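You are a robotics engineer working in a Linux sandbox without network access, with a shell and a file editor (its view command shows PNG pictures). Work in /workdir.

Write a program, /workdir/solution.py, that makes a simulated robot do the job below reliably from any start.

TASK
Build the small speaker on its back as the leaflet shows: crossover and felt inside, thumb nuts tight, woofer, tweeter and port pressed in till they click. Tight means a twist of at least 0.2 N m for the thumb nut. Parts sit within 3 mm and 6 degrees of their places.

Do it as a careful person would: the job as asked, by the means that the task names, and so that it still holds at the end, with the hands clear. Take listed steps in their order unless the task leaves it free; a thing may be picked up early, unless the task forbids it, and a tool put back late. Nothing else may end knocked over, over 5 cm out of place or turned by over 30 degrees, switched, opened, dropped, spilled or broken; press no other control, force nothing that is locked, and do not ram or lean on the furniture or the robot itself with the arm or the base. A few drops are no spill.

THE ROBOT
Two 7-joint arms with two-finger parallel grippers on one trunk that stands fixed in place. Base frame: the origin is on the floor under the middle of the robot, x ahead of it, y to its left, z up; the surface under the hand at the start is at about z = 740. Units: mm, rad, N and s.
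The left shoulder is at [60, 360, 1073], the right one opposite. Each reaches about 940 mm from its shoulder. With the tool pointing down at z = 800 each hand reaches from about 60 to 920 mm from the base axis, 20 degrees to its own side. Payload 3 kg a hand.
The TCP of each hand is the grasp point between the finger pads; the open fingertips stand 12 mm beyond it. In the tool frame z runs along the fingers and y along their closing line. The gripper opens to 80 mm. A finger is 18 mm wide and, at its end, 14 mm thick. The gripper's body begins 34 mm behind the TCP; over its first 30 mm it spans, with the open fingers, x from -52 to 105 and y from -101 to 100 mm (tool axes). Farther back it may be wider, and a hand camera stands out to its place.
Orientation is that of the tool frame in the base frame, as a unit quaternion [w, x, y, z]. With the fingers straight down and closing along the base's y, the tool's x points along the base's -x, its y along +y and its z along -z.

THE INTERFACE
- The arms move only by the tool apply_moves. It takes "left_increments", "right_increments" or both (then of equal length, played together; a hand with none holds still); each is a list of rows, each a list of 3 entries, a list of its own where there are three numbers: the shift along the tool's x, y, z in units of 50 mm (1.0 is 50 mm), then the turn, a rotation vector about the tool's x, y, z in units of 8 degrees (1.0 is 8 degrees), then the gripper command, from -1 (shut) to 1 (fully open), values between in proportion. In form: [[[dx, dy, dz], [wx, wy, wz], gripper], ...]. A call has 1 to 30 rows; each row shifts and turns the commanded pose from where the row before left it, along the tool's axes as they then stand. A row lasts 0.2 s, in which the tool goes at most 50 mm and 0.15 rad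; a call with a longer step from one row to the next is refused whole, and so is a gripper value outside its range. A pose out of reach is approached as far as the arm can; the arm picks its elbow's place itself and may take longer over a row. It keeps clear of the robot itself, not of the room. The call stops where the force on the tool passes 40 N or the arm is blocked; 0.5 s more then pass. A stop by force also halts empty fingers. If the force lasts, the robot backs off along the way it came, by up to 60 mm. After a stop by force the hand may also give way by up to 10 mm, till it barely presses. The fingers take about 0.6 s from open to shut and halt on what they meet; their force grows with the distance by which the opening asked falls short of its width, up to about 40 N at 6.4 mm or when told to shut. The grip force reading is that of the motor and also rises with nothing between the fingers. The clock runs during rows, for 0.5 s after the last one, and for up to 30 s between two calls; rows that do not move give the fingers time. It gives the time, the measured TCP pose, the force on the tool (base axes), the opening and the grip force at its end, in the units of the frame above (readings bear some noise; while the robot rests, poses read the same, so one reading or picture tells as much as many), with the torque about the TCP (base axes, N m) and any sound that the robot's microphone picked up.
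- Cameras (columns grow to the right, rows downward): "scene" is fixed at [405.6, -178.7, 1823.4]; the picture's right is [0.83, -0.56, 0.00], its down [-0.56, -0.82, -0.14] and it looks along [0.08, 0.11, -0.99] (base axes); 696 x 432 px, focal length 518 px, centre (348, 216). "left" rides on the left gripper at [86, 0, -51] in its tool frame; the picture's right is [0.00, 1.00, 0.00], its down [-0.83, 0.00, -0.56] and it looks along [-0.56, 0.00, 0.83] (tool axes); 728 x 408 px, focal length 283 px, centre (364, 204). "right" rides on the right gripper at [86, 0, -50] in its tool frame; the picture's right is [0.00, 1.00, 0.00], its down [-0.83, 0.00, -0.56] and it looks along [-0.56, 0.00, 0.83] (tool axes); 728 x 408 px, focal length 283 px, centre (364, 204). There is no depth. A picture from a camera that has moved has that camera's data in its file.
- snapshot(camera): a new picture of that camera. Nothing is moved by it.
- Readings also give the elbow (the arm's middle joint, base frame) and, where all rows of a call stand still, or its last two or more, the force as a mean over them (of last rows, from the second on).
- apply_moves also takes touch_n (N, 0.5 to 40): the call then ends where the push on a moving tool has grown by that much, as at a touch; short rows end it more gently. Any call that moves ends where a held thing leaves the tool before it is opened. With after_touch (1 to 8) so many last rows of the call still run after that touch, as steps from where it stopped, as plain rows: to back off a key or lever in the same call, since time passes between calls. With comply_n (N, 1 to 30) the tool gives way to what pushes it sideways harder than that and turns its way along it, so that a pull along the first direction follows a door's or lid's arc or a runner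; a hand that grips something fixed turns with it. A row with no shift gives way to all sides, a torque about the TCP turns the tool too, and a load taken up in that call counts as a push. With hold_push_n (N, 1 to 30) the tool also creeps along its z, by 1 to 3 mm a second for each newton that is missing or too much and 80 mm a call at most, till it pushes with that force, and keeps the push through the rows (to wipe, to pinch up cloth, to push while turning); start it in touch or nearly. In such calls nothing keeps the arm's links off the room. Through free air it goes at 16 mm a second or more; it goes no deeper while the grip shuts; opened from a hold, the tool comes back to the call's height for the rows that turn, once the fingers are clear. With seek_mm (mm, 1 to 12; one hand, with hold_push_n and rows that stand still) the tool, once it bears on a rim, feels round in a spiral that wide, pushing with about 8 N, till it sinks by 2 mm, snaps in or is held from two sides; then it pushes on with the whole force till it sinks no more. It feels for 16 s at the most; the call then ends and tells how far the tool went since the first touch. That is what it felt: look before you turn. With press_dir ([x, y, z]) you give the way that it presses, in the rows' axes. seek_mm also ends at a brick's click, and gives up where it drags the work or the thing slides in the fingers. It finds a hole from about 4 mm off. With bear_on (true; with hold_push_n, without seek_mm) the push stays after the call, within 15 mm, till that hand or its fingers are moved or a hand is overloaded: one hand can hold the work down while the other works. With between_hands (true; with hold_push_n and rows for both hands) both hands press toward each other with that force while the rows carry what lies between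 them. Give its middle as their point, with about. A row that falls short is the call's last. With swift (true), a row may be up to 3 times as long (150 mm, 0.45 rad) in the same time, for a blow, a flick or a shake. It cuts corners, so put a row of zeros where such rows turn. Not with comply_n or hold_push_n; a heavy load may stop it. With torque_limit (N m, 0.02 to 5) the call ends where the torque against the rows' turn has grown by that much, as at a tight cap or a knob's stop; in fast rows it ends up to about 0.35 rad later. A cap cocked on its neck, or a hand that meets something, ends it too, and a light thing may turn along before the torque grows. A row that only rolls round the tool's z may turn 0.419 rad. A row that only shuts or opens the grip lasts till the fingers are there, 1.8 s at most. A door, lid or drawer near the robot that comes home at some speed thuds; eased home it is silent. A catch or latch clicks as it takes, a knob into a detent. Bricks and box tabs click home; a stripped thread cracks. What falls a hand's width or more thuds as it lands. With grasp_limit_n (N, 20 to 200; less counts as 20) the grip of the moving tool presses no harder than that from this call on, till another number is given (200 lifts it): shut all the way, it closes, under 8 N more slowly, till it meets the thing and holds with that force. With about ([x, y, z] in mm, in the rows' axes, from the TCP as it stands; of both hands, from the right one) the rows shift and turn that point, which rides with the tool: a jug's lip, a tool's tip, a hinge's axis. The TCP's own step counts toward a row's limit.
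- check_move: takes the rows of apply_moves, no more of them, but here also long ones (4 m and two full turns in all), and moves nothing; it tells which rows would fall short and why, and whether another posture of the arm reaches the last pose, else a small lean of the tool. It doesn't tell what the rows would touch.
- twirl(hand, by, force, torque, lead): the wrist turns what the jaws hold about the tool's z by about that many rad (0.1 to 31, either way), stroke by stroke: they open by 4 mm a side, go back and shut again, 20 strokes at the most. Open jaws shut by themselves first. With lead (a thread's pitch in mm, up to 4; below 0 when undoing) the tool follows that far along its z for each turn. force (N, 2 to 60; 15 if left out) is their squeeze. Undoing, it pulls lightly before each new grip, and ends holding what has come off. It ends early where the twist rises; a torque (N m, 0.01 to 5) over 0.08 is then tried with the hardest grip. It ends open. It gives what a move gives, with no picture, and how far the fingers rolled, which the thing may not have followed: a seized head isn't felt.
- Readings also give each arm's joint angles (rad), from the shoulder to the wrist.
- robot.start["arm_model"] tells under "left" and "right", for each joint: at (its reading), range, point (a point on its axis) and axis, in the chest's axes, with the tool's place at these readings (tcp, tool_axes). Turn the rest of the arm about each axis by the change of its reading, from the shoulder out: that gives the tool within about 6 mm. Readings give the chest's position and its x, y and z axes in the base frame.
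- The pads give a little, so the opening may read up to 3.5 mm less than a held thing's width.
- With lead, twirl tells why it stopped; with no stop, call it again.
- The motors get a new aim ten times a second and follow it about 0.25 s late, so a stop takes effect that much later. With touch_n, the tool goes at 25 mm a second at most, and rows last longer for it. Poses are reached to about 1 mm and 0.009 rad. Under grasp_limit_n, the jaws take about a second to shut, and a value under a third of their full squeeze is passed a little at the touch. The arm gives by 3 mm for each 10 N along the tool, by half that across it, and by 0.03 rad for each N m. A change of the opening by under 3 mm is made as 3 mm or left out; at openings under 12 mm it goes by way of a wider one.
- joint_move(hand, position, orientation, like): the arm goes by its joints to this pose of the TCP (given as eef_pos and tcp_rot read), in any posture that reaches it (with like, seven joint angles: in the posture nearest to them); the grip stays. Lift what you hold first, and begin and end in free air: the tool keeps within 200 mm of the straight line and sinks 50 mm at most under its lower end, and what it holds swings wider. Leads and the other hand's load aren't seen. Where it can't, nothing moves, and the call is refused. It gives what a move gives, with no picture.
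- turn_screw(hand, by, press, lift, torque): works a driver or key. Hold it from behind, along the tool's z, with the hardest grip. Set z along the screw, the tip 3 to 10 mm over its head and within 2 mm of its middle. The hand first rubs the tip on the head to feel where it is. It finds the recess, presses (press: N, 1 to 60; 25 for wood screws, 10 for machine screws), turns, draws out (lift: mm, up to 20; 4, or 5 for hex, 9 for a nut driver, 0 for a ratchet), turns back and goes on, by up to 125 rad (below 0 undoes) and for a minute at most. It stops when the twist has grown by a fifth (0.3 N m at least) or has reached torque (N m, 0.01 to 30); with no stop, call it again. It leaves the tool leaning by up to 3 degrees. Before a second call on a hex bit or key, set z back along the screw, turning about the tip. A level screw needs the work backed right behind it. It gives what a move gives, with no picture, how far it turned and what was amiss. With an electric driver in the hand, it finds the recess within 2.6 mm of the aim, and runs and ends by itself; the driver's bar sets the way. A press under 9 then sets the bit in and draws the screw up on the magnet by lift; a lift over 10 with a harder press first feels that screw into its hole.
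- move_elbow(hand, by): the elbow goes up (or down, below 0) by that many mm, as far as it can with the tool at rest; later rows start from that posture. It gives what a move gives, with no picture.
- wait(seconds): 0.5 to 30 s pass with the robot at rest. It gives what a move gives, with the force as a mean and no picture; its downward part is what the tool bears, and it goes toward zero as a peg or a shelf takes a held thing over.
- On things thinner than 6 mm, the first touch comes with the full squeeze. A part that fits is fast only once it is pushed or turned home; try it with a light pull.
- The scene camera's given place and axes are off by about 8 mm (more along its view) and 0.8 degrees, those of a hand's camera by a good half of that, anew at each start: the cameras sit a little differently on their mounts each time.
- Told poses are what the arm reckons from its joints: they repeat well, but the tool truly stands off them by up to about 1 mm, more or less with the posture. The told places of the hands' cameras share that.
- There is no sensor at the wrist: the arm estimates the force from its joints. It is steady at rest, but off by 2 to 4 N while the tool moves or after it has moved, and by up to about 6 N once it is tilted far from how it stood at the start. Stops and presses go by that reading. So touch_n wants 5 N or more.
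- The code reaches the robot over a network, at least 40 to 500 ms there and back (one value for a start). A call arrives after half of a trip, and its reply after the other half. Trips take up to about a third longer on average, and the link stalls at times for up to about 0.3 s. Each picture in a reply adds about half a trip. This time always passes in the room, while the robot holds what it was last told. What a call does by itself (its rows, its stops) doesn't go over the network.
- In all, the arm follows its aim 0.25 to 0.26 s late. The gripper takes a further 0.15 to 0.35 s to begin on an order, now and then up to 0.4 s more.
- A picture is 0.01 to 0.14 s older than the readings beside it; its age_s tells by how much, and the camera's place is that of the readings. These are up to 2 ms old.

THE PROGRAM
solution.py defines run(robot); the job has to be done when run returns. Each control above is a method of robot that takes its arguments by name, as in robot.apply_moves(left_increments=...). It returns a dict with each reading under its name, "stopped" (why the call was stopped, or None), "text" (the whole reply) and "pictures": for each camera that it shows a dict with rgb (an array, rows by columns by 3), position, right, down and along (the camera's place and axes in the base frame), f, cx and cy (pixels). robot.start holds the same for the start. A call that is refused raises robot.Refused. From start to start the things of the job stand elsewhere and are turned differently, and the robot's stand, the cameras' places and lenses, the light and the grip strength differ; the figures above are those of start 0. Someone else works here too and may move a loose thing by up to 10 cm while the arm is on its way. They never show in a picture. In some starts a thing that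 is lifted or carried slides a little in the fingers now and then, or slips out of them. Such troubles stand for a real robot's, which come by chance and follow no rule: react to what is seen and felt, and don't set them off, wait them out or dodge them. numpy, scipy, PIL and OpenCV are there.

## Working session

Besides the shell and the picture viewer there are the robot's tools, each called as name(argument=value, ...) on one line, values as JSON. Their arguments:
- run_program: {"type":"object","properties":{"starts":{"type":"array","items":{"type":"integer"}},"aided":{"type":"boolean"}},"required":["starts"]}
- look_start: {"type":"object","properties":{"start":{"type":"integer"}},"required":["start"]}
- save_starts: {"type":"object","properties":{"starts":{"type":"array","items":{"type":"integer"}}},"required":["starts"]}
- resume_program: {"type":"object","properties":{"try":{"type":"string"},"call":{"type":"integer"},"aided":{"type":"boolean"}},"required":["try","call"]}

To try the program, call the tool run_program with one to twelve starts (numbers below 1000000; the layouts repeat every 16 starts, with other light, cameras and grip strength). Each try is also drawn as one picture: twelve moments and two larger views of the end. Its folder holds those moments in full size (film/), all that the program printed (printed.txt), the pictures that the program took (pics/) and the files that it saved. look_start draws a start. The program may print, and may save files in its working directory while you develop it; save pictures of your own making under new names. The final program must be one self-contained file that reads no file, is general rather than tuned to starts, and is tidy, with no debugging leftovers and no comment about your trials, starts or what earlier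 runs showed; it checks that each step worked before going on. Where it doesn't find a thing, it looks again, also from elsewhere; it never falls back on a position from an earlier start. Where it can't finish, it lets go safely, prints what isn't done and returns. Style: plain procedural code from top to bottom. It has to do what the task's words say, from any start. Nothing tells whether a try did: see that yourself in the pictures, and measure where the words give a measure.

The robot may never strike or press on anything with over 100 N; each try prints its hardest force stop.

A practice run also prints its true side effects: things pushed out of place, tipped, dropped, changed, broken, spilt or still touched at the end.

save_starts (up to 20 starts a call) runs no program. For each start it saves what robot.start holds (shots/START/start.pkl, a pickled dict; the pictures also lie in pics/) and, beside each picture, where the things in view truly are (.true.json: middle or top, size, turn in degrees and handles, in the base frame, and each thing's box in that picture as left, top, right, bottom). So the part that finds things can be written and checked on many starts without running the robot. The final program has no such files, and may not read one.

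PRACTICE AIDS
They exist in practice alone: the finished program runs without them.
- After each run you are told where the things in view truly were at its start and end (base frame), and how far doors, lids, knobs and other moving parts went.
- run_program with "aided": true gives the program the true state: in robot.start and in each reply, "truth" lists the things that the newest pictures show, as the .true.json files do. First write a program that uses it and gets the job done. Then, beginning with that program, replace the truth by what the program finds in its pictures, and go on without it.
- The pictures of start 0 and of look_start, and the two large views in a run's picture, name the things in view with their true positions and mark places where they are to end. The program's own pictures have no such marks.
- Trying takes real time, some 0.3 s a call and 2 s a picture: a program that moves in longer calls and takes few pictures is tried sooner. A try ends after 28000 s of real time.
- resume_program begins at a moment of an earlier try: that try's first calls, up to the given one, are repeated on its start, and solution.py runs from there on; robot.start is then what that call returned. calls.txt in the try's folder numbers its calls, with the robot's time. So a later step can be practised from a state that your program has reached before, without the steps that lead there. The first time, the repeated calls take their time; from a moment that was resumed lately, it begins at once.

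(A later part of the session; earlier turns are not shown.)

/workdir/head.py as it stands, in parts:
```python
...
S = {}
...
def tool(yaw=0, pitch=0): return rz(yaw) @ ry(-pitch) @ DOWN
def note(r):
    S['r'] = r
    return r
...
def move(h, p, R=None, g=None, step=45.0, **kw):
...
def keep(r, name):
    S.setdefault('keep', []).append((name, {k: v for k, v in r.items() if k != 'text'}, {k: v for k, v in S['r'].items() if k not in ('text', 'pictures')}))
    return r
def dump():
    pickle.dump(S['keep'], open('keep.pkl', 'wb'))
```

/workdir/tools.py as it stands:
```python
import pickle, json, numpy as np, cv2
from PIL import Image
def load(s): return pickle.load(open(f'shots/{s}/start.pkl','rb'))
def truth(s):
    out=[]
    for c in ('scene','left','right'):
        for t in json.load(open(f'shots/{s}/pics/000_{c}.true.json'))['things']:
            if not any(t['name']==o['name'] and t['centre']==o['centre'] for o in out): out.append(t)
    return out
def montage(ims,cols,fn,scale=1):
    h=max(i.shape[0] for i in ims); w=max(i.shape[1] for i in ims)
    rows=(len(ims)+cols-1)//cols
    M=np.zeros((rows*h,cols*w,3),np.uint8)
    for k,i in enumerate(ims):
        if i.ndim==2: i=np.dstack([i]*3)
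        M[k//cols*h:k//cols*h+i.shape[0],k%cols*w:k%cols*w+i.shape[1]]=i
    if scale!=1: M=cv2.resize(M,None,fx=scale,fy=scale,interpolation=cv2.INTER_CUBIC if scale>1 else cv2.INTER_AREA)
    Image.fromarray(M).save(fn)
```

run_program(starts=[0], aided=true)

```text
start 0: the program ran to its end; ended at 47 s after 38 calls; force stops 0; side effects: none; picture: runs/005_start0/film.png
truly, at the start (base frame, mm): speaker cabinet middle [621.0, -91.0, 789.0], turned -89.0 degrees; crossover board middle [608.0, 63.0, 754.0], turned 95.0 degrees; felt block middle [777.0, 34.0, 753.0], turned -25.0 degrees; baffle board middle [713.0, -259.0, 766.0], turned -102.0 degrees; woofer middle [779.0, -108.0, 759.0], turned -8.0 degrees; tweeter middle [688.0, 144.0, 752.0], turned -95.0 degrees; port tube middle [375.0, 70.0, 758.0], turned 104.0 degrees; thumb nut middle [699.0, 58.0, 747.0], turned 177.0 degrees; thumb nut middle [491.0, -257.0, 747.0], turned -178.0 degrees; thumb nut middle [478.0, -179.0, 747.0], turned -108.0 degrees; thumb nut middle [566.0, -258.0, 747.0], turned 108.0 degrees; metal valve middle [703.0, 245.0, 779.0], turned -90.0 degrees; transformer module middle [765.0, 245.0, 780.0], turned -90.0 degrees; short glass valve middle [641.0, 305.0, 788.0], turned -90.0 degrees; tall glass valve middle [765.0, 305.0, 802.0], turned -90.0 degrees; transformer module middle [703.0, 305.0, 775.0], turned -90.0 degrees
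truly, at the end (base frame, mm): speaker cabinet middle [621.0, -91.0, 789.0], turned -89.0 degrees; crossover board middle [608.0, 63.0, 754.0], turned 95.0 degrees; felt block middle [777.0, 34.0, 753.0], turned -25.0 degrees; baffle board middle [713.0, -259.0, 766.0], turned -102.0 degrees; woofer middle [779.0, -108.0, 759.0], turned -8.0 degrees; tweeter middle [688.0, 144.0, 752.0], turned -95.0 degrees; port tube middle [375.0, 70.0, 758.0], turned 104.0 degrees; thumb nut middle [699.0, 58.0, 747.0], turned 177.0 degrees; thumb nut middle [491.0, -257.0, 747.0], turned -178.0 degrees; thumb nut middle [478.0, -179.0, 747.0], turned -108.0 degrees; thumb nut middle [566.0, -258.0, 747.0], turned 108.0 degrees; lamp lens middle [572.0, 234.0, 754.0], turned -90.0 degrees; control knob middle [572.0, 281.0, 754.0], turned -90.0 degrees; short glass valve middle [641.0, 305.0, 788.0], turned -90.0 degrees; control knob middle [572.0, 328.0, 754.0], turned -90.0 degrees; metal valve middle [703.0, 245.0, 779.0], turned -90.0 degrees
7 896.2] err [-0.5  0.3 -0. ] [-0.51  0.04  0.28] None F [0.9, 1.0, 0.4] w 80.0 t 19.4 elb [137.2, -263.0, 1375.0] [0.789, 0.134, 0.162, 2.414, -0.045, 0.606, 0.195]
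move right [296.   -9.  862.4] err [7.4 9.8 6.1] [-3.53  3.69 -0.19] stopped in row 4 (right hand): the arm was blocked (forearm on something outside); the commanded pose is now the measured one F [-0.3, 1.4, -0.7] w 80.0 t 24.4 elb [301.1, -455.0, 1271.9] [-0.698, 0.86, 1.456, 2.672, -1.852, 0.754, 1.438]
move right [ 450 -100  950] err [-134.2   92.9  -73.7] [  9.07 -21.32  40.28] stopped in row 3 (right hand): the arm was blocked (forearm on something outside); the commanded pose is now the measured one F [-0.7, 1.4, -1.6] w 80.0 t 25.6 elb [294.0, -464.9, 1274.9] [-0.749, 0.855, 1.487, 2.667, -1.756, 0.761, 1.407]
[193.9, -348.0, 1371.2] [-0.543, 0.274, 1.281, 2.651, -1.566, 0.229, 1.482] None
move right [ 400 -350 1100] err [ -70.7  281.4 -183. ] [  6.54 -17.76  33.88] stopped in row 4 (right hand): the arm was blocked (forearm on something outside); the commanded pose is now the measured one F [-1.3, 1.2, -0.9] w 80.0 t 29.8 elb [161.2, -446.0, 1372.0] [-1.325, 0.442, 1.95, 2.812, -1.22, 0.417, 1.119]
move left [568.  150.  968.5] err [-0.9  0.7  1.1] [ 0.   -0.11  0.  ] None F [-0.2, 0.3, -1.3] w 80.0 t 32.9 elb [175.9, 319.9, 1376.0] [0.211, 0.129, 0.182, 2.187, -0.031, 0.826, 0.414]
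move left [614.6 211.3 951.9] err [ 0.  -0.5 -1.2] [-0.14  0.21 -0.26] None F [-1.5, -1.4, -2.7] w 80.0 t 36.1 elb [210.0, 334.1, 1361.9] [0.054, 0.232, 0.213, 2.101, -0.061, 0.817, -0.747]
move left [650.3 149.5 945.7] err [-0.1 -0.3  0.7] [0.33 0.02 0.12] None F [-1.2, 1.3, -0.8] w 80.0 t 37.4 elb [280.2, 287.0, 1303.0] [0.255, 0.538, 0.18, 1.606, -0.307, 1.312, -0.494]
move left [653. 150. 936.] err [ 0. -1. -0.] [-0.11 -0.08  0.02] None F [-0.3, -0.2, -0.8] w 80.0 t 39.8 elb [294.9, 295.9, 1291.0] [0.237, 0.586, 0.091, 1.541, 0.061, 1.347, 0.298]
move left [640.5 138.7 945.1] err [ 0.3  0.1 -0.2] [ 0.04  0.23 -0.05] None F [0.0, 0.4, -1.8] w 80.0 t 42.0 elb [253.0, 300.0, 1329.0] [0.297, 0.414, 0.009, 1.824, 0.279, 1.028, 1.019]
move left [580.4  67.1 944. ] err [ 0.4  1.  -1.2] [-0.24 -0.48 -0.31] None F [-0.2, -1.0, -1.5] w 80.0 t 44.2 elb [200.9, 267.9, 1352.9] [0.614, 0.288, -0.072, 2.051, -0.218, 0.78, 1.569]
move left [497.  150.  934.4] err [-0.5 -0.6  1.4] [ 0.21 -0.04  0.15] None F [-0.8, -0.9, -1.5] w 80.0 t 46.4 elb [124.0, 332.9, 1392.1] [0.524, -0.038, -0.103, 2.615, -0.543, 0.286, 0.923]
```

```bash
cd /workdir; cat > ba.py <<'E'
import pickle, sys, time, numpy as np, cv2
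from scipy.spatial.transform import Rotation as Rot
from scipy.optimize import least_squares
def cam(pic, m=np.zeros(6)):
    R = np.array([pic['right'], pic['down'], pic['along']], float).T
    R = Rot.from_matrix(R).as_matrix()
    return np.array(pic['position'], float) + R @ m[:3], R @ Rot.from_rotvec(m[3:6]).as_matrix()
def rays(pic, uv, m, k=(0,0)):
    p, R = cam(pic, m)
    q = (uv - [pic['cx'], pic['cy']]) / pic['f']
    q = q*(1+k[0]+k[1]*(q**2).sum(1,keepdims=True))
    d = np.c_[q, np.ones(len(q))] @ R.T
    return p, d / np.linalg.norm(d, axis=1, keepdims=True)
def gap(a, ua, b, ub, m, k=(0,0)):
    pa, da = rays(a, ua, m, k); pb, db = rays(b, ub, m, k)
    n = np.cross(da, db); s = np.linalg.norm(n, axis=1); n /= s[:, None]
    ta = (np.cross(pb - pa, db) * n).sum(1) / s
    tb = (np.cross(pb - pa, da) * n).sum(1) / s
    return n @ (pb - pa) / np.hypot(ta, tb) * a['f'], pa + da * ta[:, None], s, np.minimum(ta, tb)
def matches(pics):
    sift = cv2.SIFT_create(contrastThreshold=0.015, enable_precise_upscale=True)
    F = []
    for p in pics:
        g = cv2.cvtColor(p['rgb'], cv2.COLOR_RGB2GRAY)
        kp, d = sift.detectAndCompute(g, None)
        F.append((np.array([k.pt for k in kp]) + 0.5, d, np.array([k.size for k in kp])))
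    out = []
    for i in range(len(pics)):
        for j in range(i):
            mm = cv2.BFMatcher().knnMatch(F[i][1], F[j][1], k=2)
            mm = [(a.queryIdx, a.trainIdx) for a, b in mm if a.distance < 0.8 * b.distance]
            if not mm: continue
            a, b = np.array(mm).T
            ua, ub = F[i][0][a], F[j][0][b]
            e, X, s, t = gap(pics[i], ua, pics[j], ub, np.zeros(6))
            ok = (abs(e) < 12) & (X[:, 2] > 700) & (X[:, 2] < 1050) & (t > 130) & (s > 0.1) & (F[i][2][a] < 15)
            out.append((i, j, ua[ok], ub[ok]))
    return out
def solve(pics, M, lens=False):
    def res(x):
        m = x[:6] * [1, 1, 1, .002, .002, .002]
        k = x[6:8]*0.01 if lens else (0,0)
        return np.concatenate([gap(pics[i], ua, pics[j], ub, m, k)[0] for i, j, ua, ub in M if len(ua)] + [x * 0.1])
    x = np.zeros(8 if lens else 6)
    for fs in (3, 1, .5):
        r = least_squares(res, x, loss='cauchy', f_scale=fs); x = r.x
    e = r.fun[:-len(x)]
    C = np.linalg.inv(r.jac.T @ r.jac) * 0.3
    return x, e, np.sqrt(np.diag(C))
if __name__ == '__main__':
    K = pickle.load(open(sys.argv[1] + '/keep.pkl', 'rb'))
    np.set_printoptions(precision=2, suppress=True, linewidth=150)
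    for h in ('right', 'left'):
        pics = [r['pictures'][h] for n, r, _ in K if n == h]
        t = time.time(); M = matches(pics)
        print(h, [len(m[2]) for m in M], time.time() - t)
        for lens in (False, True):
            x, e, sd = solve(pics, M, lens)
            print(x, sd, 'med', np.median(abs(e)), (abs(e) < 1).mean(), time.time() - t)
E
python3 ba.py runs/005_start0; python3 -c "import cv2,scipy,numpy;print(cv2.__version__,scipy.__version__,numpy.__version__)"; pip list 2>/dev/null
```

```text
right [33, 18, 77, 51, 22, 39, 17, 18, 34, 42, 31, 13, 9, 11, 46, 81, 29, 11, 18, 9, 13] 2.164848804473877
[-1.12 -3.03  3.28  0.31 -1.65  3.63] [0.46 0.45 1.95 0.52 0.73 1.11] med 0.5019437904495198 0.6302250803858521 4.392059087753296
[-1.81 -3.83 -7.1  -1.24 -0.14  1.41 -4.11 -2.84] [0.55 0.55 3.7  0.96 0.86 1.25 0.95 0.59] med 0.5329874935586771 0.6286173633440515 10.071533918380737
left [48, 38, 70, 65, 43, 70, 36, 37, 47, 89, 61, 32, 10, 16, 54, 115, 22, 21, 18, 16, 65] 2.9663891792297363
[-1.01  1.73  2.58 -0.55 -1.53 -1.64] [0.41 0.37 1.55 0.52 0.67 0.86] med 0.6438911453980207 0.5960945529290853 5.332881212234497
[-0.98  0.45 -8.55 -2.89 -1.5  -1.85 -4.47 -2.23] [0.46 0.49 2.83 0.78 0.75 0.99 0.77 0.41] med 0.601738388310196 0.60431654676259 9.531007289886475
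4.12.0 1.16.1 2.3.5
```

```bash
cd /workdir; cat > tmp/line.py <<'E'
import numpy as np, cv2
from PIL import Image
from scipy.ndimage import map_coordinates, gaussian_filter
np.set_printoptions(precision=2, suppress=True, linewidth=150)
def line(fn,a,b,w=4):
    g=gaussian_filter(np.array(Image.open(fn).convert('L'),float),0.7)
    a=np.array([727,407])-np.array(a,float);b=np.array([727,407])-np.array(b,float)
    d=(b-a)/np.linalg.norm(b-a);n=np.array([-d[1],d[0]])
    ts=np.linspace(0,1,16);o=[]
    s=np.arange(-w,w+.01,.1)
    for t in ts:
        pr=0
        for k in range(-5,6):
            P=a+(b-a)*t+d*k+s[:,None]*n
            pr=pr+map_coordinates(g,[P[:,1],P[:,0]],order=3,mode='nearest')
        gr=abs(np.gradient(pr));o.append(s[gr.argmax()])
    o=np.array(o);print(o-np.polyval(np.polyfit(ts,o,1),ts))
line('runs/003_start0/pics/012_right.png',(180,399),(718,404))
line('runs/003_start0/pics/010_right.png',(10,400),(555,397))
line('runs/003_start0/pics/010_right.png',(547,95),(564,390))
line('runs/003_start0/pics/003_right.png',(165,362),(480,361))
E
python3 tmp/line.py
```

```text
[ 0.31  0.08 -0.05 -0.18 -0.31 -0.04  0.13  0.1   0.07 -0.16 -0.19 -0.12  0.25  0.22 -0.01 -0.04]
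[ 0.2   0.03 -0.13 -0.1   0.03  0.16 -0.3  -0.17  0.06  0.19  0.02 -0.14 -0.01  0.12  0.25 -0.21]
[ 0.06  0.05 -0.06 -0.07  0.12  0.12  0.01 -0.   -0.01  0.18 -0.73 -0.14  0.05  0.15  0.14  0.13]
[ 0.08  0.08  0.08  0.08 -0.02 -0.02 -0.13 -0.23 -0.02 -0.02 -0.02 -0.02 -0.02 -0.02  0.08  0.17]
```

```bash
cd /workdir; cat > vis.py <<'E'
import json, numpy as np, cv2
from PIL import Image
from scipy.spatial.transform import Rotation as Rot
from scipy.ndimage import map_coordinates
from scipy.optimize import least_squares
np.set_printoptions(precision=2, suppress=True, linewidth=150)
def loadpic(fn):
    p=json.load(open(fn+'.json')); p['rgb']=np.array(Image.open(fn+'.png').convert('RGB')); return p
def mkcam(pic,m=np.zeros(6)):
    R=Rot.from_matrix(np.array([pic['right'],pic['down'],pic['along']],float).T).as_matrix()
    return dict(p=np.array(pic['position'],float)+R@m[:3],R=R@Rot.from_rotvec(m[3:]).as_matrix(),f=pic['f'],c=np.array([pic['cx'],pic['cy']])-0.5,rgb=pic['rgb'])
def proj(c,P):
    q=(np.asarray(P,float)-c['p'])@c['R']
    return q[...,:2]/q[...,2:]*c['f']+c['c']
def rect(c,ctr,yaw,z,hx,hy,res):
    a=np.radians(yaw);ex=np.array([np.cos(a),np.sin(a),0]);ey=np.array([-np.sin(a),np.cos(a),0])
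    u=np.arange(-hx,hx+1e-6,res);v=np.arange(hy,-hy-1e-6,-res)
    P=np.array([ctr[0],ctr[1],z])+u[None,:,None]*ex+v[:,None,None]*ey
    uv=proj(c,P).astype(np.float32)
    return cv2.remap(c['rgb'],uv[...,0],uv[...,1],cv2.INTER_CUBIC)
def grid(im,hx,hy,res,step=10):
    im=im.copy()
    for x in np.arange(-(hx//step)*step,hx,step):
        for y in np.arange(-(hy//step)*step,hy,step):
            cv2.circle(im,(int(round((x+hx)/res)),int(round((hy-y)/res))),1 if (x%50 or y%50) else 3,(0,255,255),-1)
    return im
E
python3 -c "
from vis import *; from tools import *
m=np.array([-1.12,-3.03,3.28,0.31*.002,-1.65*.002,3.63*.002])
C=[mkcam(loadpic('runs/004_start0/pics/%03d_right'%i),m) for i in (3,6,8,10,14,16)]
ims=[grid(rect(C[4],[713,-259],-102,771,70,110,.25),70,110,.25),grid(rect(C[0],[621,-91],-89,816,70,110,.25),70,110,.25),grid(rect(C[0],[621,-91],-89,749,70,110,.25),70,110,.25)]
montage(ims,3,'tmp/m0.png')
"
```

```text
(no output)
```

View /workdir/tmp/m0.png

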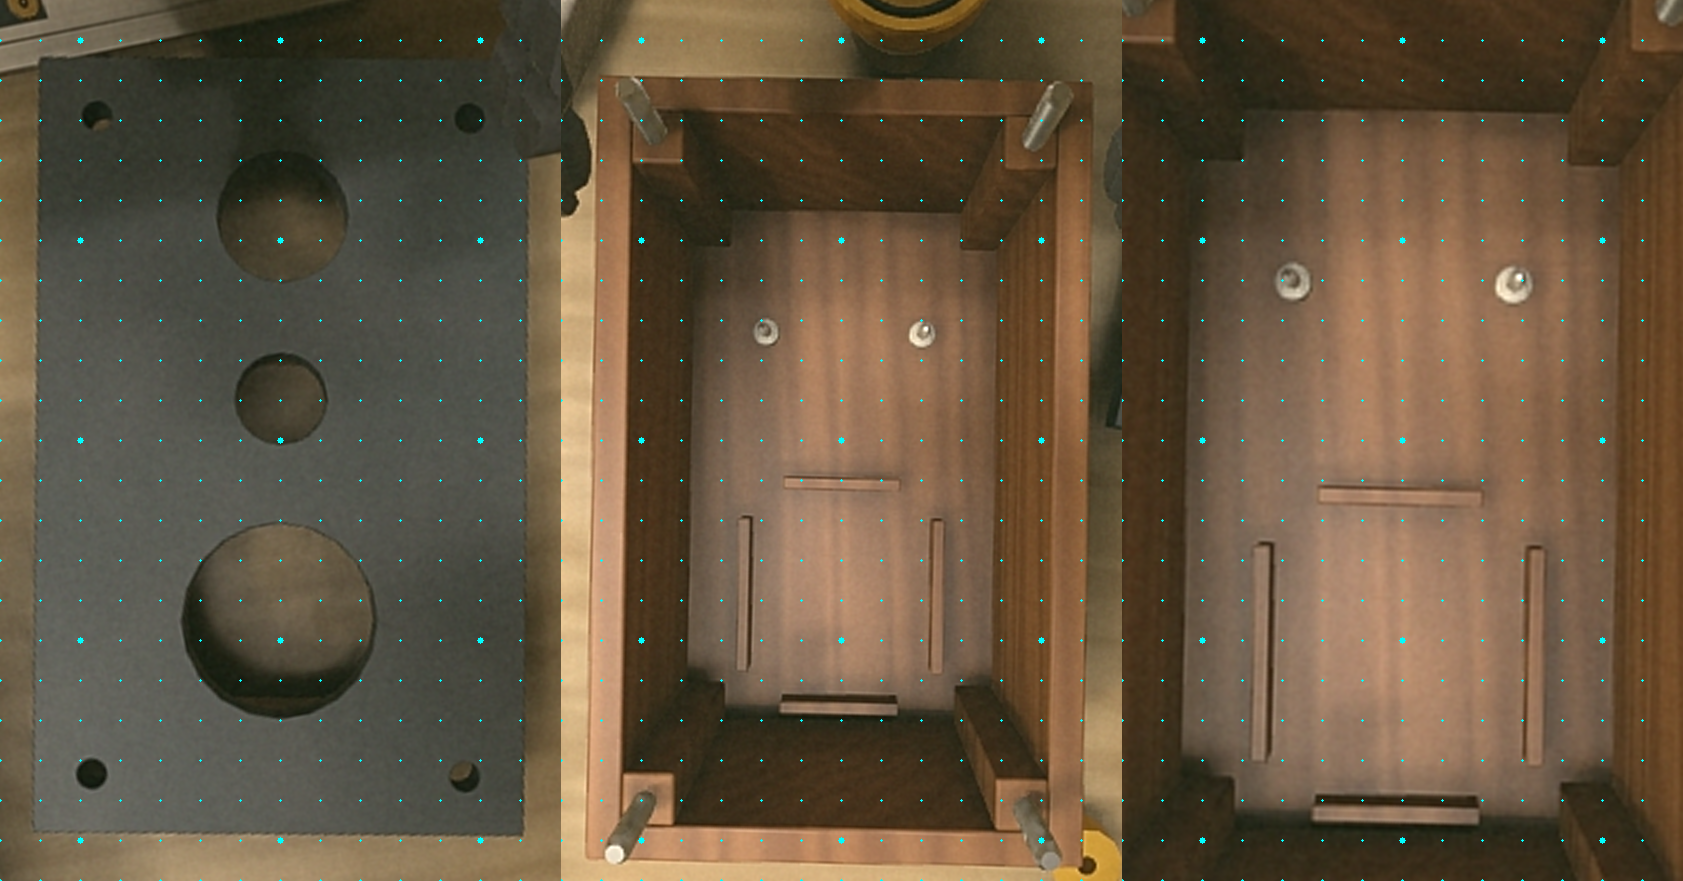

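```bash
cd /workdir; cat >> vis.py <<'E'
def feat(c):
    if 'F' not in c:
        c['F']=cv2.GaussianBlur(c['rgb'].astype(np.float32),(0,0),0.8)
    return c['F']
def finger_mask(uv):
    u=abs(uv[...,0]-364);v=uv[...,1]
    return (v>290)&(u>105)&(u<200+(v-290)*1.0)
def search(c,P,T,span):
    uv=proj(c,P);t=proj(c,P+T*0.1)-uv;t/=np.linalg.norm(t,axis=1,keepdims=True)+1e-12
    n=np.c_[-t[:,1],t[:,0]]
    s=np.arange(-span-1,span+1.01,.25)
    pr=0
    for k in (-1,0,1):
        Q=(uv[:,None]+n[:,None]*s[None,:,None]+t[:,None]*k).astype(np.float32)
        pr=pr+cv2.remap(feat(c),Q[...,0],Q[...,1],cv2.INTER_CUBIC,borderMode=cv2.BORDER_REPLICATE)/3
    g=np.linalg.norm(pr[:,4:]-pr[:,:-4],axis=2);ss=s[2:-2]
    i=g[:,1:-1].argmax(1)+1;r=np.arange(len(P))
    a,b,d=g[r,i-1],g[r,i],g[r,i+1]
    off=ss[i]+.25*np.clip(.5*(a-d)/np.minimum(a-2*b+d,-1e-6),-1,1)
    H,W=c['rgb'].shape[:2]
    ok=(b>=a)&(b>=d)&(b>4)&(uv[:,0]>4)&(uv[:,0]<W-5)&(uv[:,1]>4)&(uv[:,1]<H-5)&~finger_mask(uv)
    return uv+n*off[:,None],n,np.where(ok,np.minimum(b/15,1),0)
def frame(x,y,yaw,z=0):
    return np.array([x,y,z]),Rot.from_euler('z',yaw,degrees=True).as_matrix()
def circ(x,y,r,n):
    a=np.arange(n)*2*np.pi/n;N=np.c_[np.cos(a),np.sin(a),0*a]
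    return N*r+[x,y,0],N
def box(hx,hy,step=4,m=2):
    P=[];N=[]
    for s in (1,-1):
        for t in np.linspace(-hy+m,hy-m,step): P.append([s*hx,t,0]);N.append([s,0,0])
        for t in np.linspace(-hx+m,hx-m,step): P.append([t,s*hy,0]);N.append([0,s,0])
    return np.array(P,float),np.array(N,float)
def tang(N): return np.c_[-N[:,1],N[:,0],0*N[:,0]]
def draw(c,P,sc=2,W=None):
    im=cv2.resize(c['rgb'],None,fx=sc,fy=sc,interpolation=cv2.INTER_CUBIC)
    for k,q in enumerate(proj(c,P)):
        if abs(q).max()<2000: cv2.circle(im,(int(round(((q[0]+.5)*sc-.5)*16)),int(round(((q[1]+.5)*sc-.5)*16))),14,(0,255,255) if W is None or W[k]>0 else (255,0,255),-1,cv2.LINE_AA,4)
    return im
E
cat > tmp/fitb.py <<'E'
import sys; sys.path.insert(0,'.')
from vis import *; from tools import *
m=np.array([-1.12,-3.03,1.28,0.31*.002,-1.65*.002,3.63*.002])
K=pickle.load(open('runs/005_start0/keep.pkl','rb'))
pics=[r['pictures']['right'] for n,r,_ in K if n=='right']+[loadpic('runs/004_start0/pics/%03d_right'%i) for i in (14,16)]
d0=np.array([47,83,3.75,-44,24.5,12,11.6,58,16.5,0,0])
def model(d,c):
    parts=[box(62+d[9],98+d[9],25)]
    for x,y,r,n in [(sx*d[0],sy*d[1],d[2],12) for sx in (1,-1) for sy in (1,-1)]+[(0,d[3],d[4],48),(0,d[5],d[6],24),(0,d[7],d[8],32)]:
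        P,N=circ(x,y,r,n);parts.append((P,-N))
    P=np.vstack([p[0] for p in parts]);N=np.vstack([p[1] for p in parts])
    o,R=frame(713,-259,-102,771);P=P@R.T+o;N=N@R.T
    vis=((c['p0']-P)*N).sum(1)>0
    P[vis,2]-=9
    return P,tang(N)
C=[mkcam(p,m) for p in pics]
for c in C: c['p0']=c['p'].copy();c['R0']=c['R'].copy();c['f0']=c['f']
def setc(x):
    for k,c in enumerate(C):
        v=x[len(d0)+6*k:][:6]
        c['p']=c['p0']+v[:3];c['R']=Rot.from_rotvec(v[3:]*.003).as_matrix()@c['R0'];c['f']=c['f0']+x[10]*float(sys.argv[1])
x=np.r_[d0,np.zeros(6*len(C))]
for span in (4,3,2,1.5,1.5):
    setc(x);O=[search(c,*model(x,c),span) for c in C]
    def res(x):
        setc(x)
        return np.concatenate([((proj(c,model(x,c)[0])-o[0])*o[1]).sum(1)*o[2] for c,o in zip(C,O)]+[x[len(d0):]*.1,x[9:11]*[20,.01]])
    r=least_squares(res,x,loss='cauchy',f_scale=.5,max_nfev=8);x=r.x
    print(x[:len(d0)],np.sqrt(np.mean(r.fun**2)))
setc(x)
print(x[len(d0):].reshape(-1,6))
# hand-eye from the fitted poses
def he(y):
    out=[]
    G=Rot.from_rotvec(y[9:12]*.003).as_matrix();o=np.array([713,-259,771])
    for p,c in zip(pics,C):
        k=mkcam(p,y[:6]*[1,1,1,.002,.002,.002])
        Rw=G@c['R'];pw=G@(c['p']-o)+o+y[6:9]
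        D=k['R']@Rw.T
        out+=list(D@(o-pw)+k['p']-o)+list(Rot.from_matrix(D).as_rotvec()*200)
    return np.array(out)
r=least_squares(he,np.zeros(12));print(r.x);print(r.fun.reshape(-1,6))
montage([draw(c,model(x,c)[0],1,o[2]) for c,o in zip(C,O)][:6],2,'tmp/m0.png')
E
python3 tmp/fitb.py 1;python3 tmp/fitb.py 0 | tail -20
```

```text
[ 47.42  82.89   3.89 -42.77  25.79  13.59  12.63  59.12  17.19  -0.12  -0.05] 1.6806004656937983
[ 47.22  83.16   3.81 -42.67  25.77  13.43  12.46  58.67  16.88  -0.05   0.73] 1.1285854980486434
[ 47.11  83.06   3.76 -42.94  25.42  13.34  12.36  58.48  16.76  -0.14   1.84] 0.6353861115076046
[ 47.13  83.15   3.74 -43.53  24.99  13.2   12.29  58.45  16.72  -0.04   1.2 ] 0.459326655447767
[ 47.14  83.16   3.73 -43.9   24.71  13.09  12.23  58.42  16.7   -0.03   0.75] 0.44314089226522907
[[ 0.21 -0.32  0.77 -0.69 -1.45  2.78]
 [ 2.54 -1.95  2.16  1.44  0.68  4.33]
 [ 0.92  1.56  0.13 -1.41 -1.25  2.64]
 [ 1.41 -0.07  0.93  0.56 -0.    2.57]
 [ 0.79  0.86  0.64 -1.28 -0.19  1.97]
 [-0.22  2.2   2.09 -0.61  0.36  1.61]
 [-0.18  0.04  0.92 -1.34 -1.33  2.76]
 [ 2.04 -0.56  0.34  0.39  0.93  2.52]
 [ 1.48 -1.3   1.1   0.37 -0.39  3.25]]
[-2.35 -2.47 -0.27 -0.69  0.22  0.55 -0.98 -0.88  0.42  0.41 -0.19 -0.4 ]
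[[-0.32  0.14 -0.3   0.1   0.59  0.01]
 [ 0.38  0.4  -0.66 -0.8  -0.56 -0.92]
 [ 0.02  0.5   0.42  1.16  1.03  0.03]
 [ 0.13 -0.26  0.5  -0.15 -0.28  0.07]
 [-0.09  0.16  0.3   0.42 -0.27  0.47]
 [ 0.6  -1.33 -0.6  -0.39 -0.13  0.68]
 [-0.27 -0.67 -0.72  0.    0.51 -0.09]
 [ 0.29  0.59  0.92  0.19 -0.85  0.  ]
 [-0.75  0.46  0.16 -0.52 -0.05 -0.27]]
[ 47.16  83.19   3.73 -43.92  24.71  13.12  12.26  58.43  16.7   -0.01  -0.  ] 0.43169444496446596
[[ 0.7  -0.39  0.36 -0.6  -1.23  2.86]
 [ 2.85 -1.68  1.85  1.37  0.91  4.52]
 [ 1.15  1.87 -0.38 -1.63 -1.02  2.63]
 [ 1.63 -0.07  0.42  0.6   0.15  2.56]
 [ 0.99  0.53  0.15 -1.05 -0.05  1.98]
 [ 0.28  1.79  1.65 -0.53  0.54  1.54]
 [ 0.41 -0.09  0.67 -1.25 -1.16  2.91]
 [ 2.16 -0.6  -0.08  0.45  1.07  2.55]
 [ 1.76 -1.27  0.85  0.32 -0.18  3.25]]
[-2.4  -2.36  0.41 -0.36  0.39  0.49 -0.95 -0.85  0.28  0.44 -0.19 -0.36]
[[-0.35  0.12 -0.24  0.07  0.59 -0.  ]
 [ 0.39  0.39 -0.69 -0.87 -0.6  -1.  ]
 [-0.02  0.46  0.44  1.19  1.02  0.05]
 [ 0.13 -0.27  0.47 -0.13 -0.23  0.1 ]
 [-0.07  0.19  0.35  0.4  -0.3   0.48]
 [ 0.57 -1.23 -0.48 -0.34 -0.17  0.76]
 [-0.3  -0.69 -0.67 -0.05  0.55 -0.13]
 [ 0.26  0.58  0.79  0.2  -0.8  -0.02]
 [-0.59  0.44  0.04 -0.47 -0.05 -0.24]]
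```

```bash
cd /workdir; sed -i 's/for span in (4,3,2,1.5,1.5):/for span in (6,4,3,2,2,1.5,1.5,1.5,1.5):/; s/^montage.*/montage([draw(c,model(x,c)[0],3,o[2])[y:y+800,u:u+700] for c,o,u,y in ((C[8],O[8],700,150),(C[3],O[3],400,550))],2,"tmp\/m0.png")/' tmp/fitb.py;  python3 tmp/fitb.py 0 | tail -20
```

```text
[ 47.16  83.19   3.73 -43.98  24.66  12.97  12.15  58.41  16.69  -0.01  -0.  ] 0.38606626477541806
[[ 0.73 -0.46  0.4  -0.52 -1.19  2.87]
 [ 2.8  -1.62  1.82  1.32  0.86  4.51]
 [ 1.51  1.77 -0.14 -1.46 -0.6   2.57]
 [ 1.64 -0.2   0.45  0.77  0.15  2.56]
 [ 0.42  0.06 -0.09 -0.86 -0.53  2.48]
 [ 0.15  1.63  1.61 -0.46  0.45  1.65]
 [ 0.41 -0.08  0.68 -1.21 -1.16  2.87]
 [ 2.42 -0.6  -0.03  0.48  1.43  2.49]
 [ 1.79 -1.19  0.86  0.21 -0.13  3.22]]
[-2.52 -2.2   0.38 -0.2   0.62  0.45 -0.9  -0.81  0.32  0.47 -0.13 -0.31]
[[-0.34  0.14 -0.27  0.08  0.59  0.03]
 [ 0.38  0.4  -0.67 -0.88 -0.52 -0.95]
 [-0.06  0.49  0.31  1.06  0.83  0.1 ]
 [ 0.16 -0.3   0.44 -0.17 -0.21  0.11]
 [-0.07  0.27  0.47  0.37 -0.08  0.2 ]
 [ 0.58 -1.2  -0.45 -0.32 -0.16  0.74]
 [-0.3  -0.67 -0.68 -0.05  0.57 -0.05]
 [ 0.24  0.5   0.76  0.26 -0.99  0.02]
 [-0.58  0.35  0.09 -0.35 -0.05 -0.18]]
```

View /workdir/tmp/m0.png

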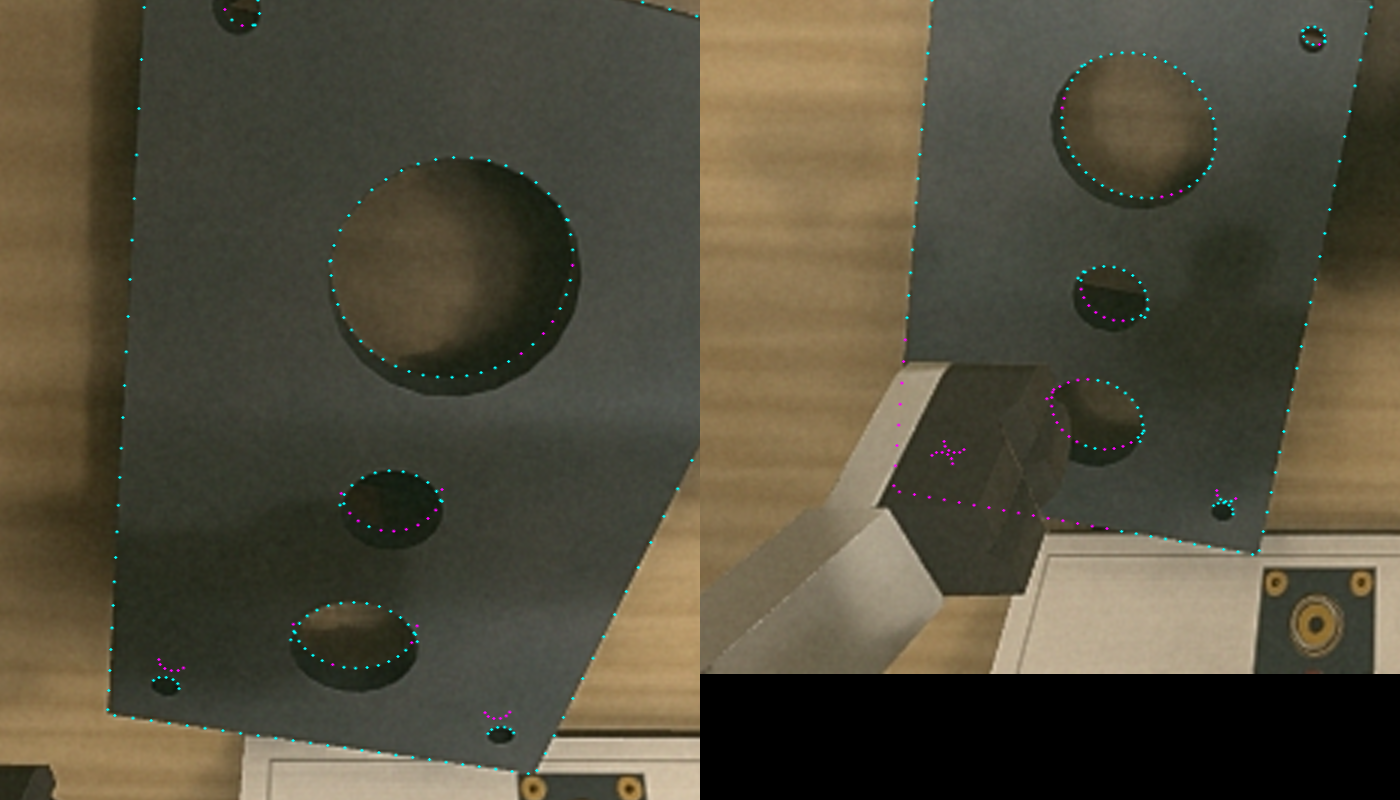

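```bash
cd /workdir; cat >> head.py <<'E'
def grip(h, w, n=1, **kw):
    S[h + 'g'] = g = w / 40 - 1
    r = note(S['robot'].apply_moves(**{h + '_increments': [[[0, 0, 0], [0, 0, 0], g]] * n}, **kw))
    print('grip', h, w, r[h + '_grip_width'], r[h + '_finger_force'], r['stopped'], r['clock'])
    return r
E
cat head.py > solution.py; cat >> solution.py <<'E'

def run(robot):
    S['robot'] = robot; note(robot.start)
    move('left', [430, 250, 950], tool(-90, 20))
    move('right', [430, -250, 900], tool())
    for w in (80, 50, 25, 0, 80):
        grip('right', w); keep(robot.snapshot(camera='right'), 'fr')
    move('left', [430, 120, 950], tool(-90, 50))
    for yaw, p in ((0, [430, -130, 930]), (90, [430, -130, 930]), (45, [430, -130, 930]), (-90, [430, -130, 930]), (-90, [430, -130, 1030])):
        move('right', p, tool(yaw))
        keep(robot.snapshot(camera='left'), 'hand')
    dump()
E
```

```text
(no output)
```

run_program(starts=[0])

```text
start 0: the program ran to its end; ended at 25 s after 23 calls; force stops 0; side effects: none; picture: runs/006_start0/film.png
truly, at the start (base frame, mm): speaker cabinet middle [621.0, -91.0, 789.0], turned -89.0 degrees; crossover board middle [608.0, 63.0, 754.0], turned 95.0 degrees; felt block middle [777.0, 34.0, 753.0], turned -25.0 degrees; baffle board middle [713.0, -259.0, 766.0], turned -102.0 degrees; woofer middle [779.0, -108.0, 759.0], turned -8.0 degrees; tweeter middle [688.0, 144.0, 752.0], turned -95.0 degrees; port tube middle [375.0, 70.0, 758.0], turned 104.0 degrees; thumb nut middle [699.0, 58.0, 747.0], turned 177.0 degrees; thumb nut middle [491.0, -257.0, 747.0], turned -178.0 degrees; thumb nut middle [478.0, -179.0, 747.0], turned -108.0 degrees; thumb nut middle [566.0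, -258.0, 747.0], turned 108.0 degrees; metal valve middle [703.0, 245.0, 779.0], turned -90.0 degrees; transformer module middle [765.0, 245.0, 780.0], turned -90.0 degrees; short glass valve middle [641.0, 305.0, 788.0], turned -90.0 degrees; tall glass valve middle [765.0, 305.0, 802.0], turned -90.0 degrees; transformer module middle [703.0, 305.0, 775.0], turned -90.0 degrees
truly, at the end (base frame, mm): speaker cabinet middle [621.0, -91.0, 789.0], turned -89.0 degrees; crossover board middle [608.0, 63.0, 754.0], turned 95.0 degrees; felt block middle [777.0, 34.0, 753.0], turned -25.0 degrees; baffle board middle [713.0, -259.0, 766.0], turned -102.0 degrees; woofer middle [779.0, -108.0, 759.0], turned -8.0 degrees; tweeter middle [688.0, 144.0, 752.0], turned -95.0 degrees; port tube middle [375.0, 70.0, 758.0], turned 104.0 degrees; thumb nut middle [699.0, 58.0, 747.0], turned 177.0 degrees; thumb nut middle [491.0, -257.0, 747.0], turned -178.0 degrees; thumb nut middle [478.0, -179.0, 747.0], turned -108.0 degrees; thumb nut middle [566.0, -258.0, 747.0], turned 108.0 degrees; lamp lens middle [572.0, 234.0, 754.0], turned -90.0 degrees; control knob middle [572.0, 281.0, 754.0], turned -90.0 degrees; control knob middle [572.0, 328.0, 754.0], turned -90.0 degrees; short glass valve middle [641.0, 305.0, 788.0], turned -90.0 degrees; metal valve middle [703.0, 245.0, 779.0], turned -90.0 degrees
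move left [430 250 950] err [-0.4 -0.1  0.1] [-0.2  -0.16  0.03] None F [0.4, -0.4, 0.2] w 80.0 t 3.1 elb [45.9, 367.0, 1398.9] [0.241, -0.302, -0.038, 2.768, 0.55, 0.675, -1.801]
move right [ 430 -250  900] err [0.1 0.3 0.7] [-0.11  0.    0.  ] None F [-0.3, 1.4, -0.5] w 80.0 t 4.5 elb [89.9, -341.9, 1398.1] [0.126, -0.154, 0.173, 2.765, 0.049, 0.529, 0.255]
grip right 80 80.0 0.0 None 5.3
grip right 50 49.9 0.0 None 6.7
grip right 25 25.1 0.0 None 8.0
grip right 0 0.0 31.1 None 9.4
grip right 80 80.0 0.0 None 11.1
move left [430 120 950] err [ 0.1  0.3 -0.3] [ 0.13  0.29 -0.14] None F [-2.5, -0.8, -1.4] w 80.0 t 12.9 elb [101.2, 349.2, 1397.0] [0.489, -0.127, -0.115, 2.662, 1.363, 0.803, -2.309]
move right [ 430 -130  930] err [ 0.3 -0.3 -0.9] [ 0.   -0.23 -0.23] None F [0.1, 0.7, -0.6] w 80.0 t 14.1 elb [99.1, -323.0, 1395.0] [0.236, -0.099, 0.326, 2.599, 0.049, 0.635, 0.524]
move right [ 430 -130  930] err [0.1 0.1 0.6] [0.24 0.08 0.32] None F [0.2, 1.1, -0.5] w 80.0 t 17.2 elb [99.8, -327.1, 1394.9] [0.337, -0.099, 0.222, 2.595, 0.044, 0.642, -1.054]
move right [ 430 -130  930] err [ 0.6 -0.4  0.1] [-0.09  0.21 -0.48] None F [0.5, 3.1, 0.0] w 80.0 t 19.2 elb [99.9, -325.0, 1395.0] [0.288, -0.098, 0.271, 2.592, 0.045, 0.646, -0.255]
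move right [ 430 -130  930] err [ 1.2 -0.5  0.4] [0.   0.   0.16] None F [-1.9, 2.4, -0.7] w 80.0 t 23.5 elb [96.9, -321.0, 1395.1] [0.143, -0.103, 0.419, 2.594, 0.068, 0.642, 2.072]
move right [ 430 -130 1030] err [-1.6  0.4  0. ] [ 0.08 -0.08  0.32] None F [0.4, 0.6, -2.5] w 80.0 t 24.9 elb [30.9, -333.0, 1396.9] [0.164, -0.314, 0.386, 2.498, 0.145, 0.939, 2.012]
```

```bash
cd /workdir; python3 -c "
from tools import *
K=pickle.load(open('runs/006_start0/keep.pkl','rb'))
ims=[r['pictures']['right']['rgb'][270:408,110:618] for n,r,_ in K if n=='fr']
ims=[(255*(i/255.)**.6).astype(np.uint8) for i in ims]
montage([ims[0],ims[1],ims[3]],1,'tmp/m0.png',2.6)
ims=[r['pictures']['left']['rgb'][::-1,::-1][:300,130:600] for n,r,_ in K if n=='hand']
montage(ims[:4],2,'tmp/m1.png',1.5)
"
```

```text
(no output)
```

View /workdir/tmp/m0.png

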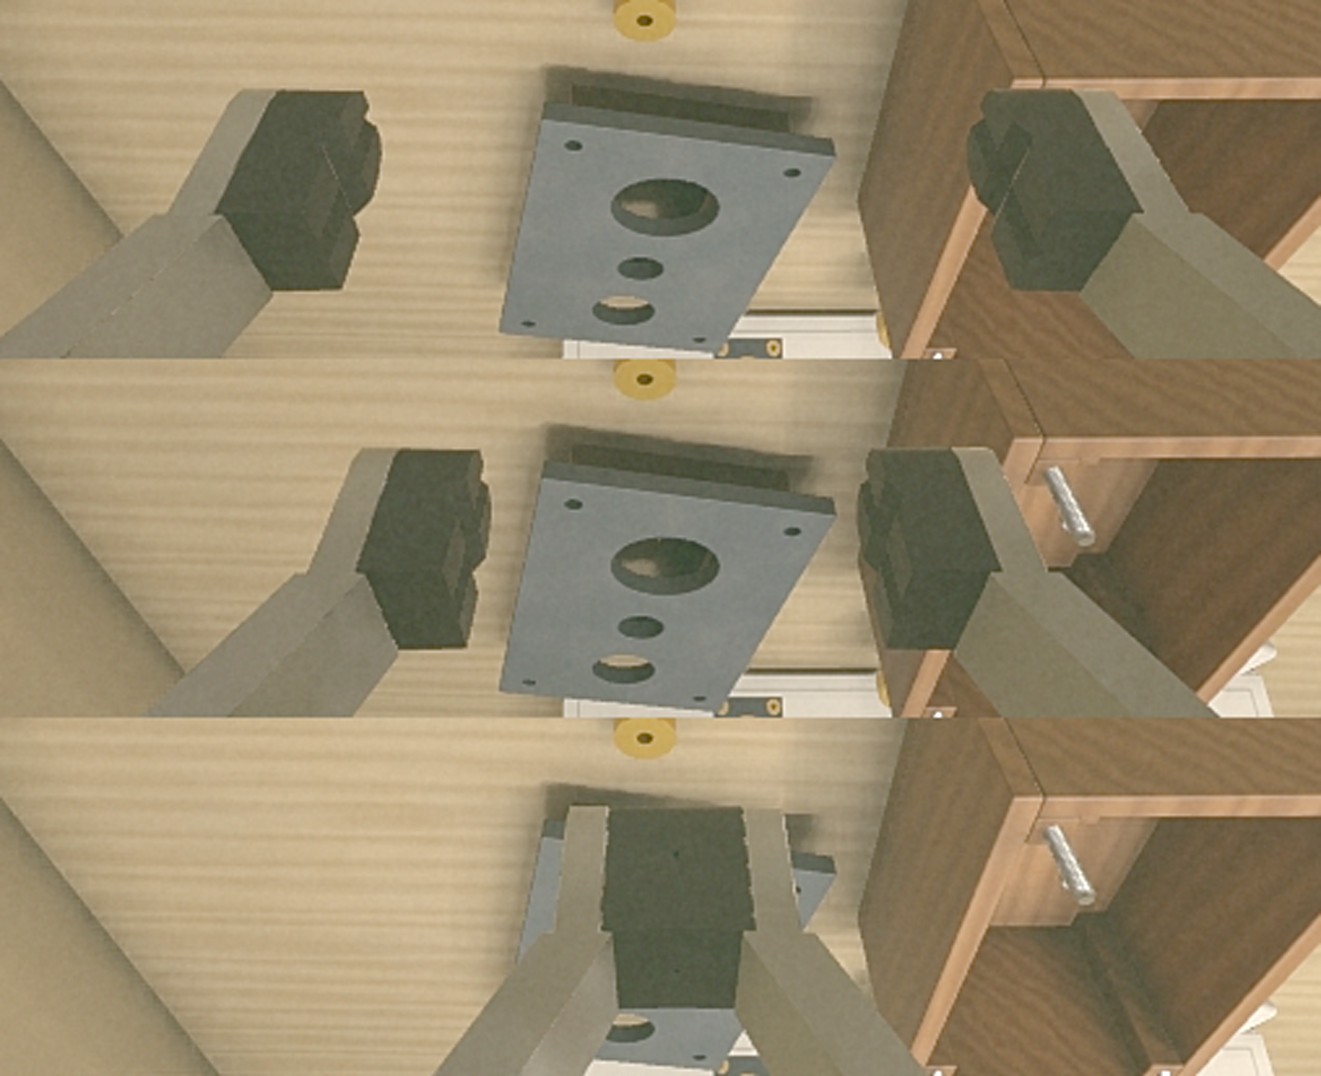

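View /workdir/tmp/m1.png

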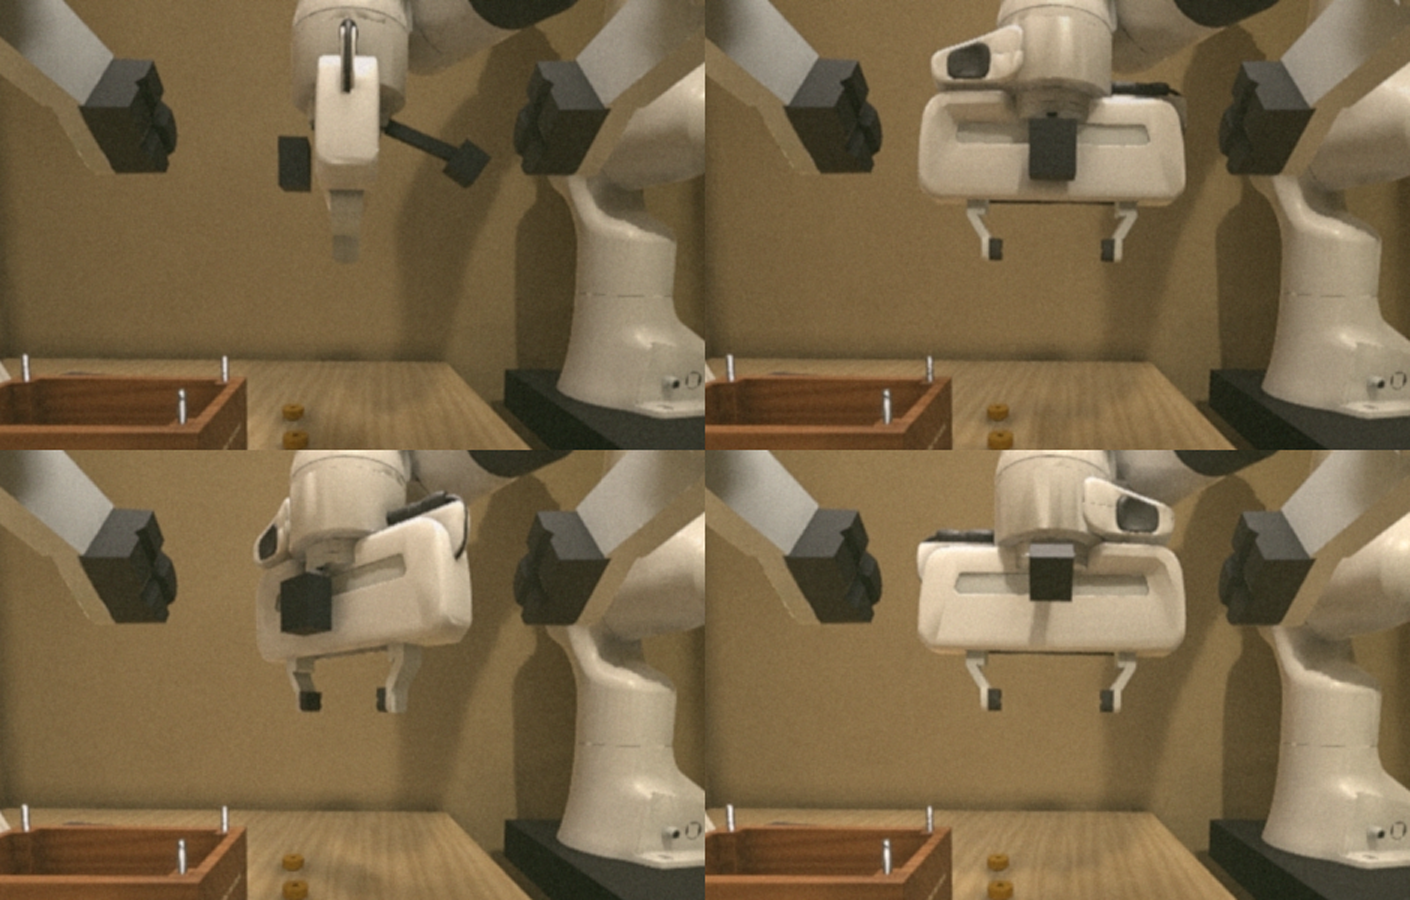

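```bash
cd /workdir; python3 -c "
from tools import *; from vis import *
ims=[]
for s in range(16):
    st=load(s)
    for h in ('left','right'):
        p=st['pictures'][h];q=st[h+'_tcp_rot'];R=Rot.from_quat([q[1],q[2],q[3],q[0]]).as_matrix()
        c=mkcam(p)
        if s<6: print(s,h,R.T@(c['p']-st[h+'_eef_pos']),np.degrees(Rot.from_matrix(R.T@c['R']).as_euler('zyx')),p['f'],p['rgb'].shape)
    ims.append(st['pictures']['right']['rgb'][270:408,110:618])
montage(ims,3,'tmp/m0.png',1)
"
```

```text
0 left [ 86.1    0.1  -49.87] [ 90.04 -34.03   0.06] 283.1 (408, 728, 3)
0 right [ 86.    -0.63 -50.63] [ 90.09 -34.12   0.03] 283.1 (408, 728, 3)
1 left [ 86.6  -0.2 -49.9] [ 89.97 -34.18  -0.02] 283.1 (408, 728, 3)
1 right [ 86.3    0.37 -50.87] [ 90.04 -34.18  -0.05] 283.1 (408, 728, 3)
2 left [ 86.5  -0.3 -49.8] [ 89.9  -34.17  -0.08] 283.1 (408, 728, 3)
2 right [ 86.    0.3 -50.7] [ 89.92 -34.17  -0.08] 283.1 (408, 728, 3)
3 left [ 85.7  -0.5 -49.9] [ 90.   -34.25   0.06] 283.1 (408, 728, 3)
3 right [ 86.8   -0.3  -50.97] [ 90.02 -34.23   0.07] 283.1 (408, 728, 3)
4 left [ 86.4   0.  -49.9] [ 89.94 -34.16   0.03] 283.1 (408, 728, 3)
4 right [ 85.8  -0.4 -50.7] [ 89.91 -34.15   0.03] 283.1 (408, 728, 3)
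5 left [ 86.6   0.  -49.6] [ 89.85 -34.23  -0.09] 283.1 (408, 728, 3)
5 right [ 86.   -0.1 -50.9] [ 89.83 -34.2   -0.1 ] 283.1 (408, 728, 3)
```

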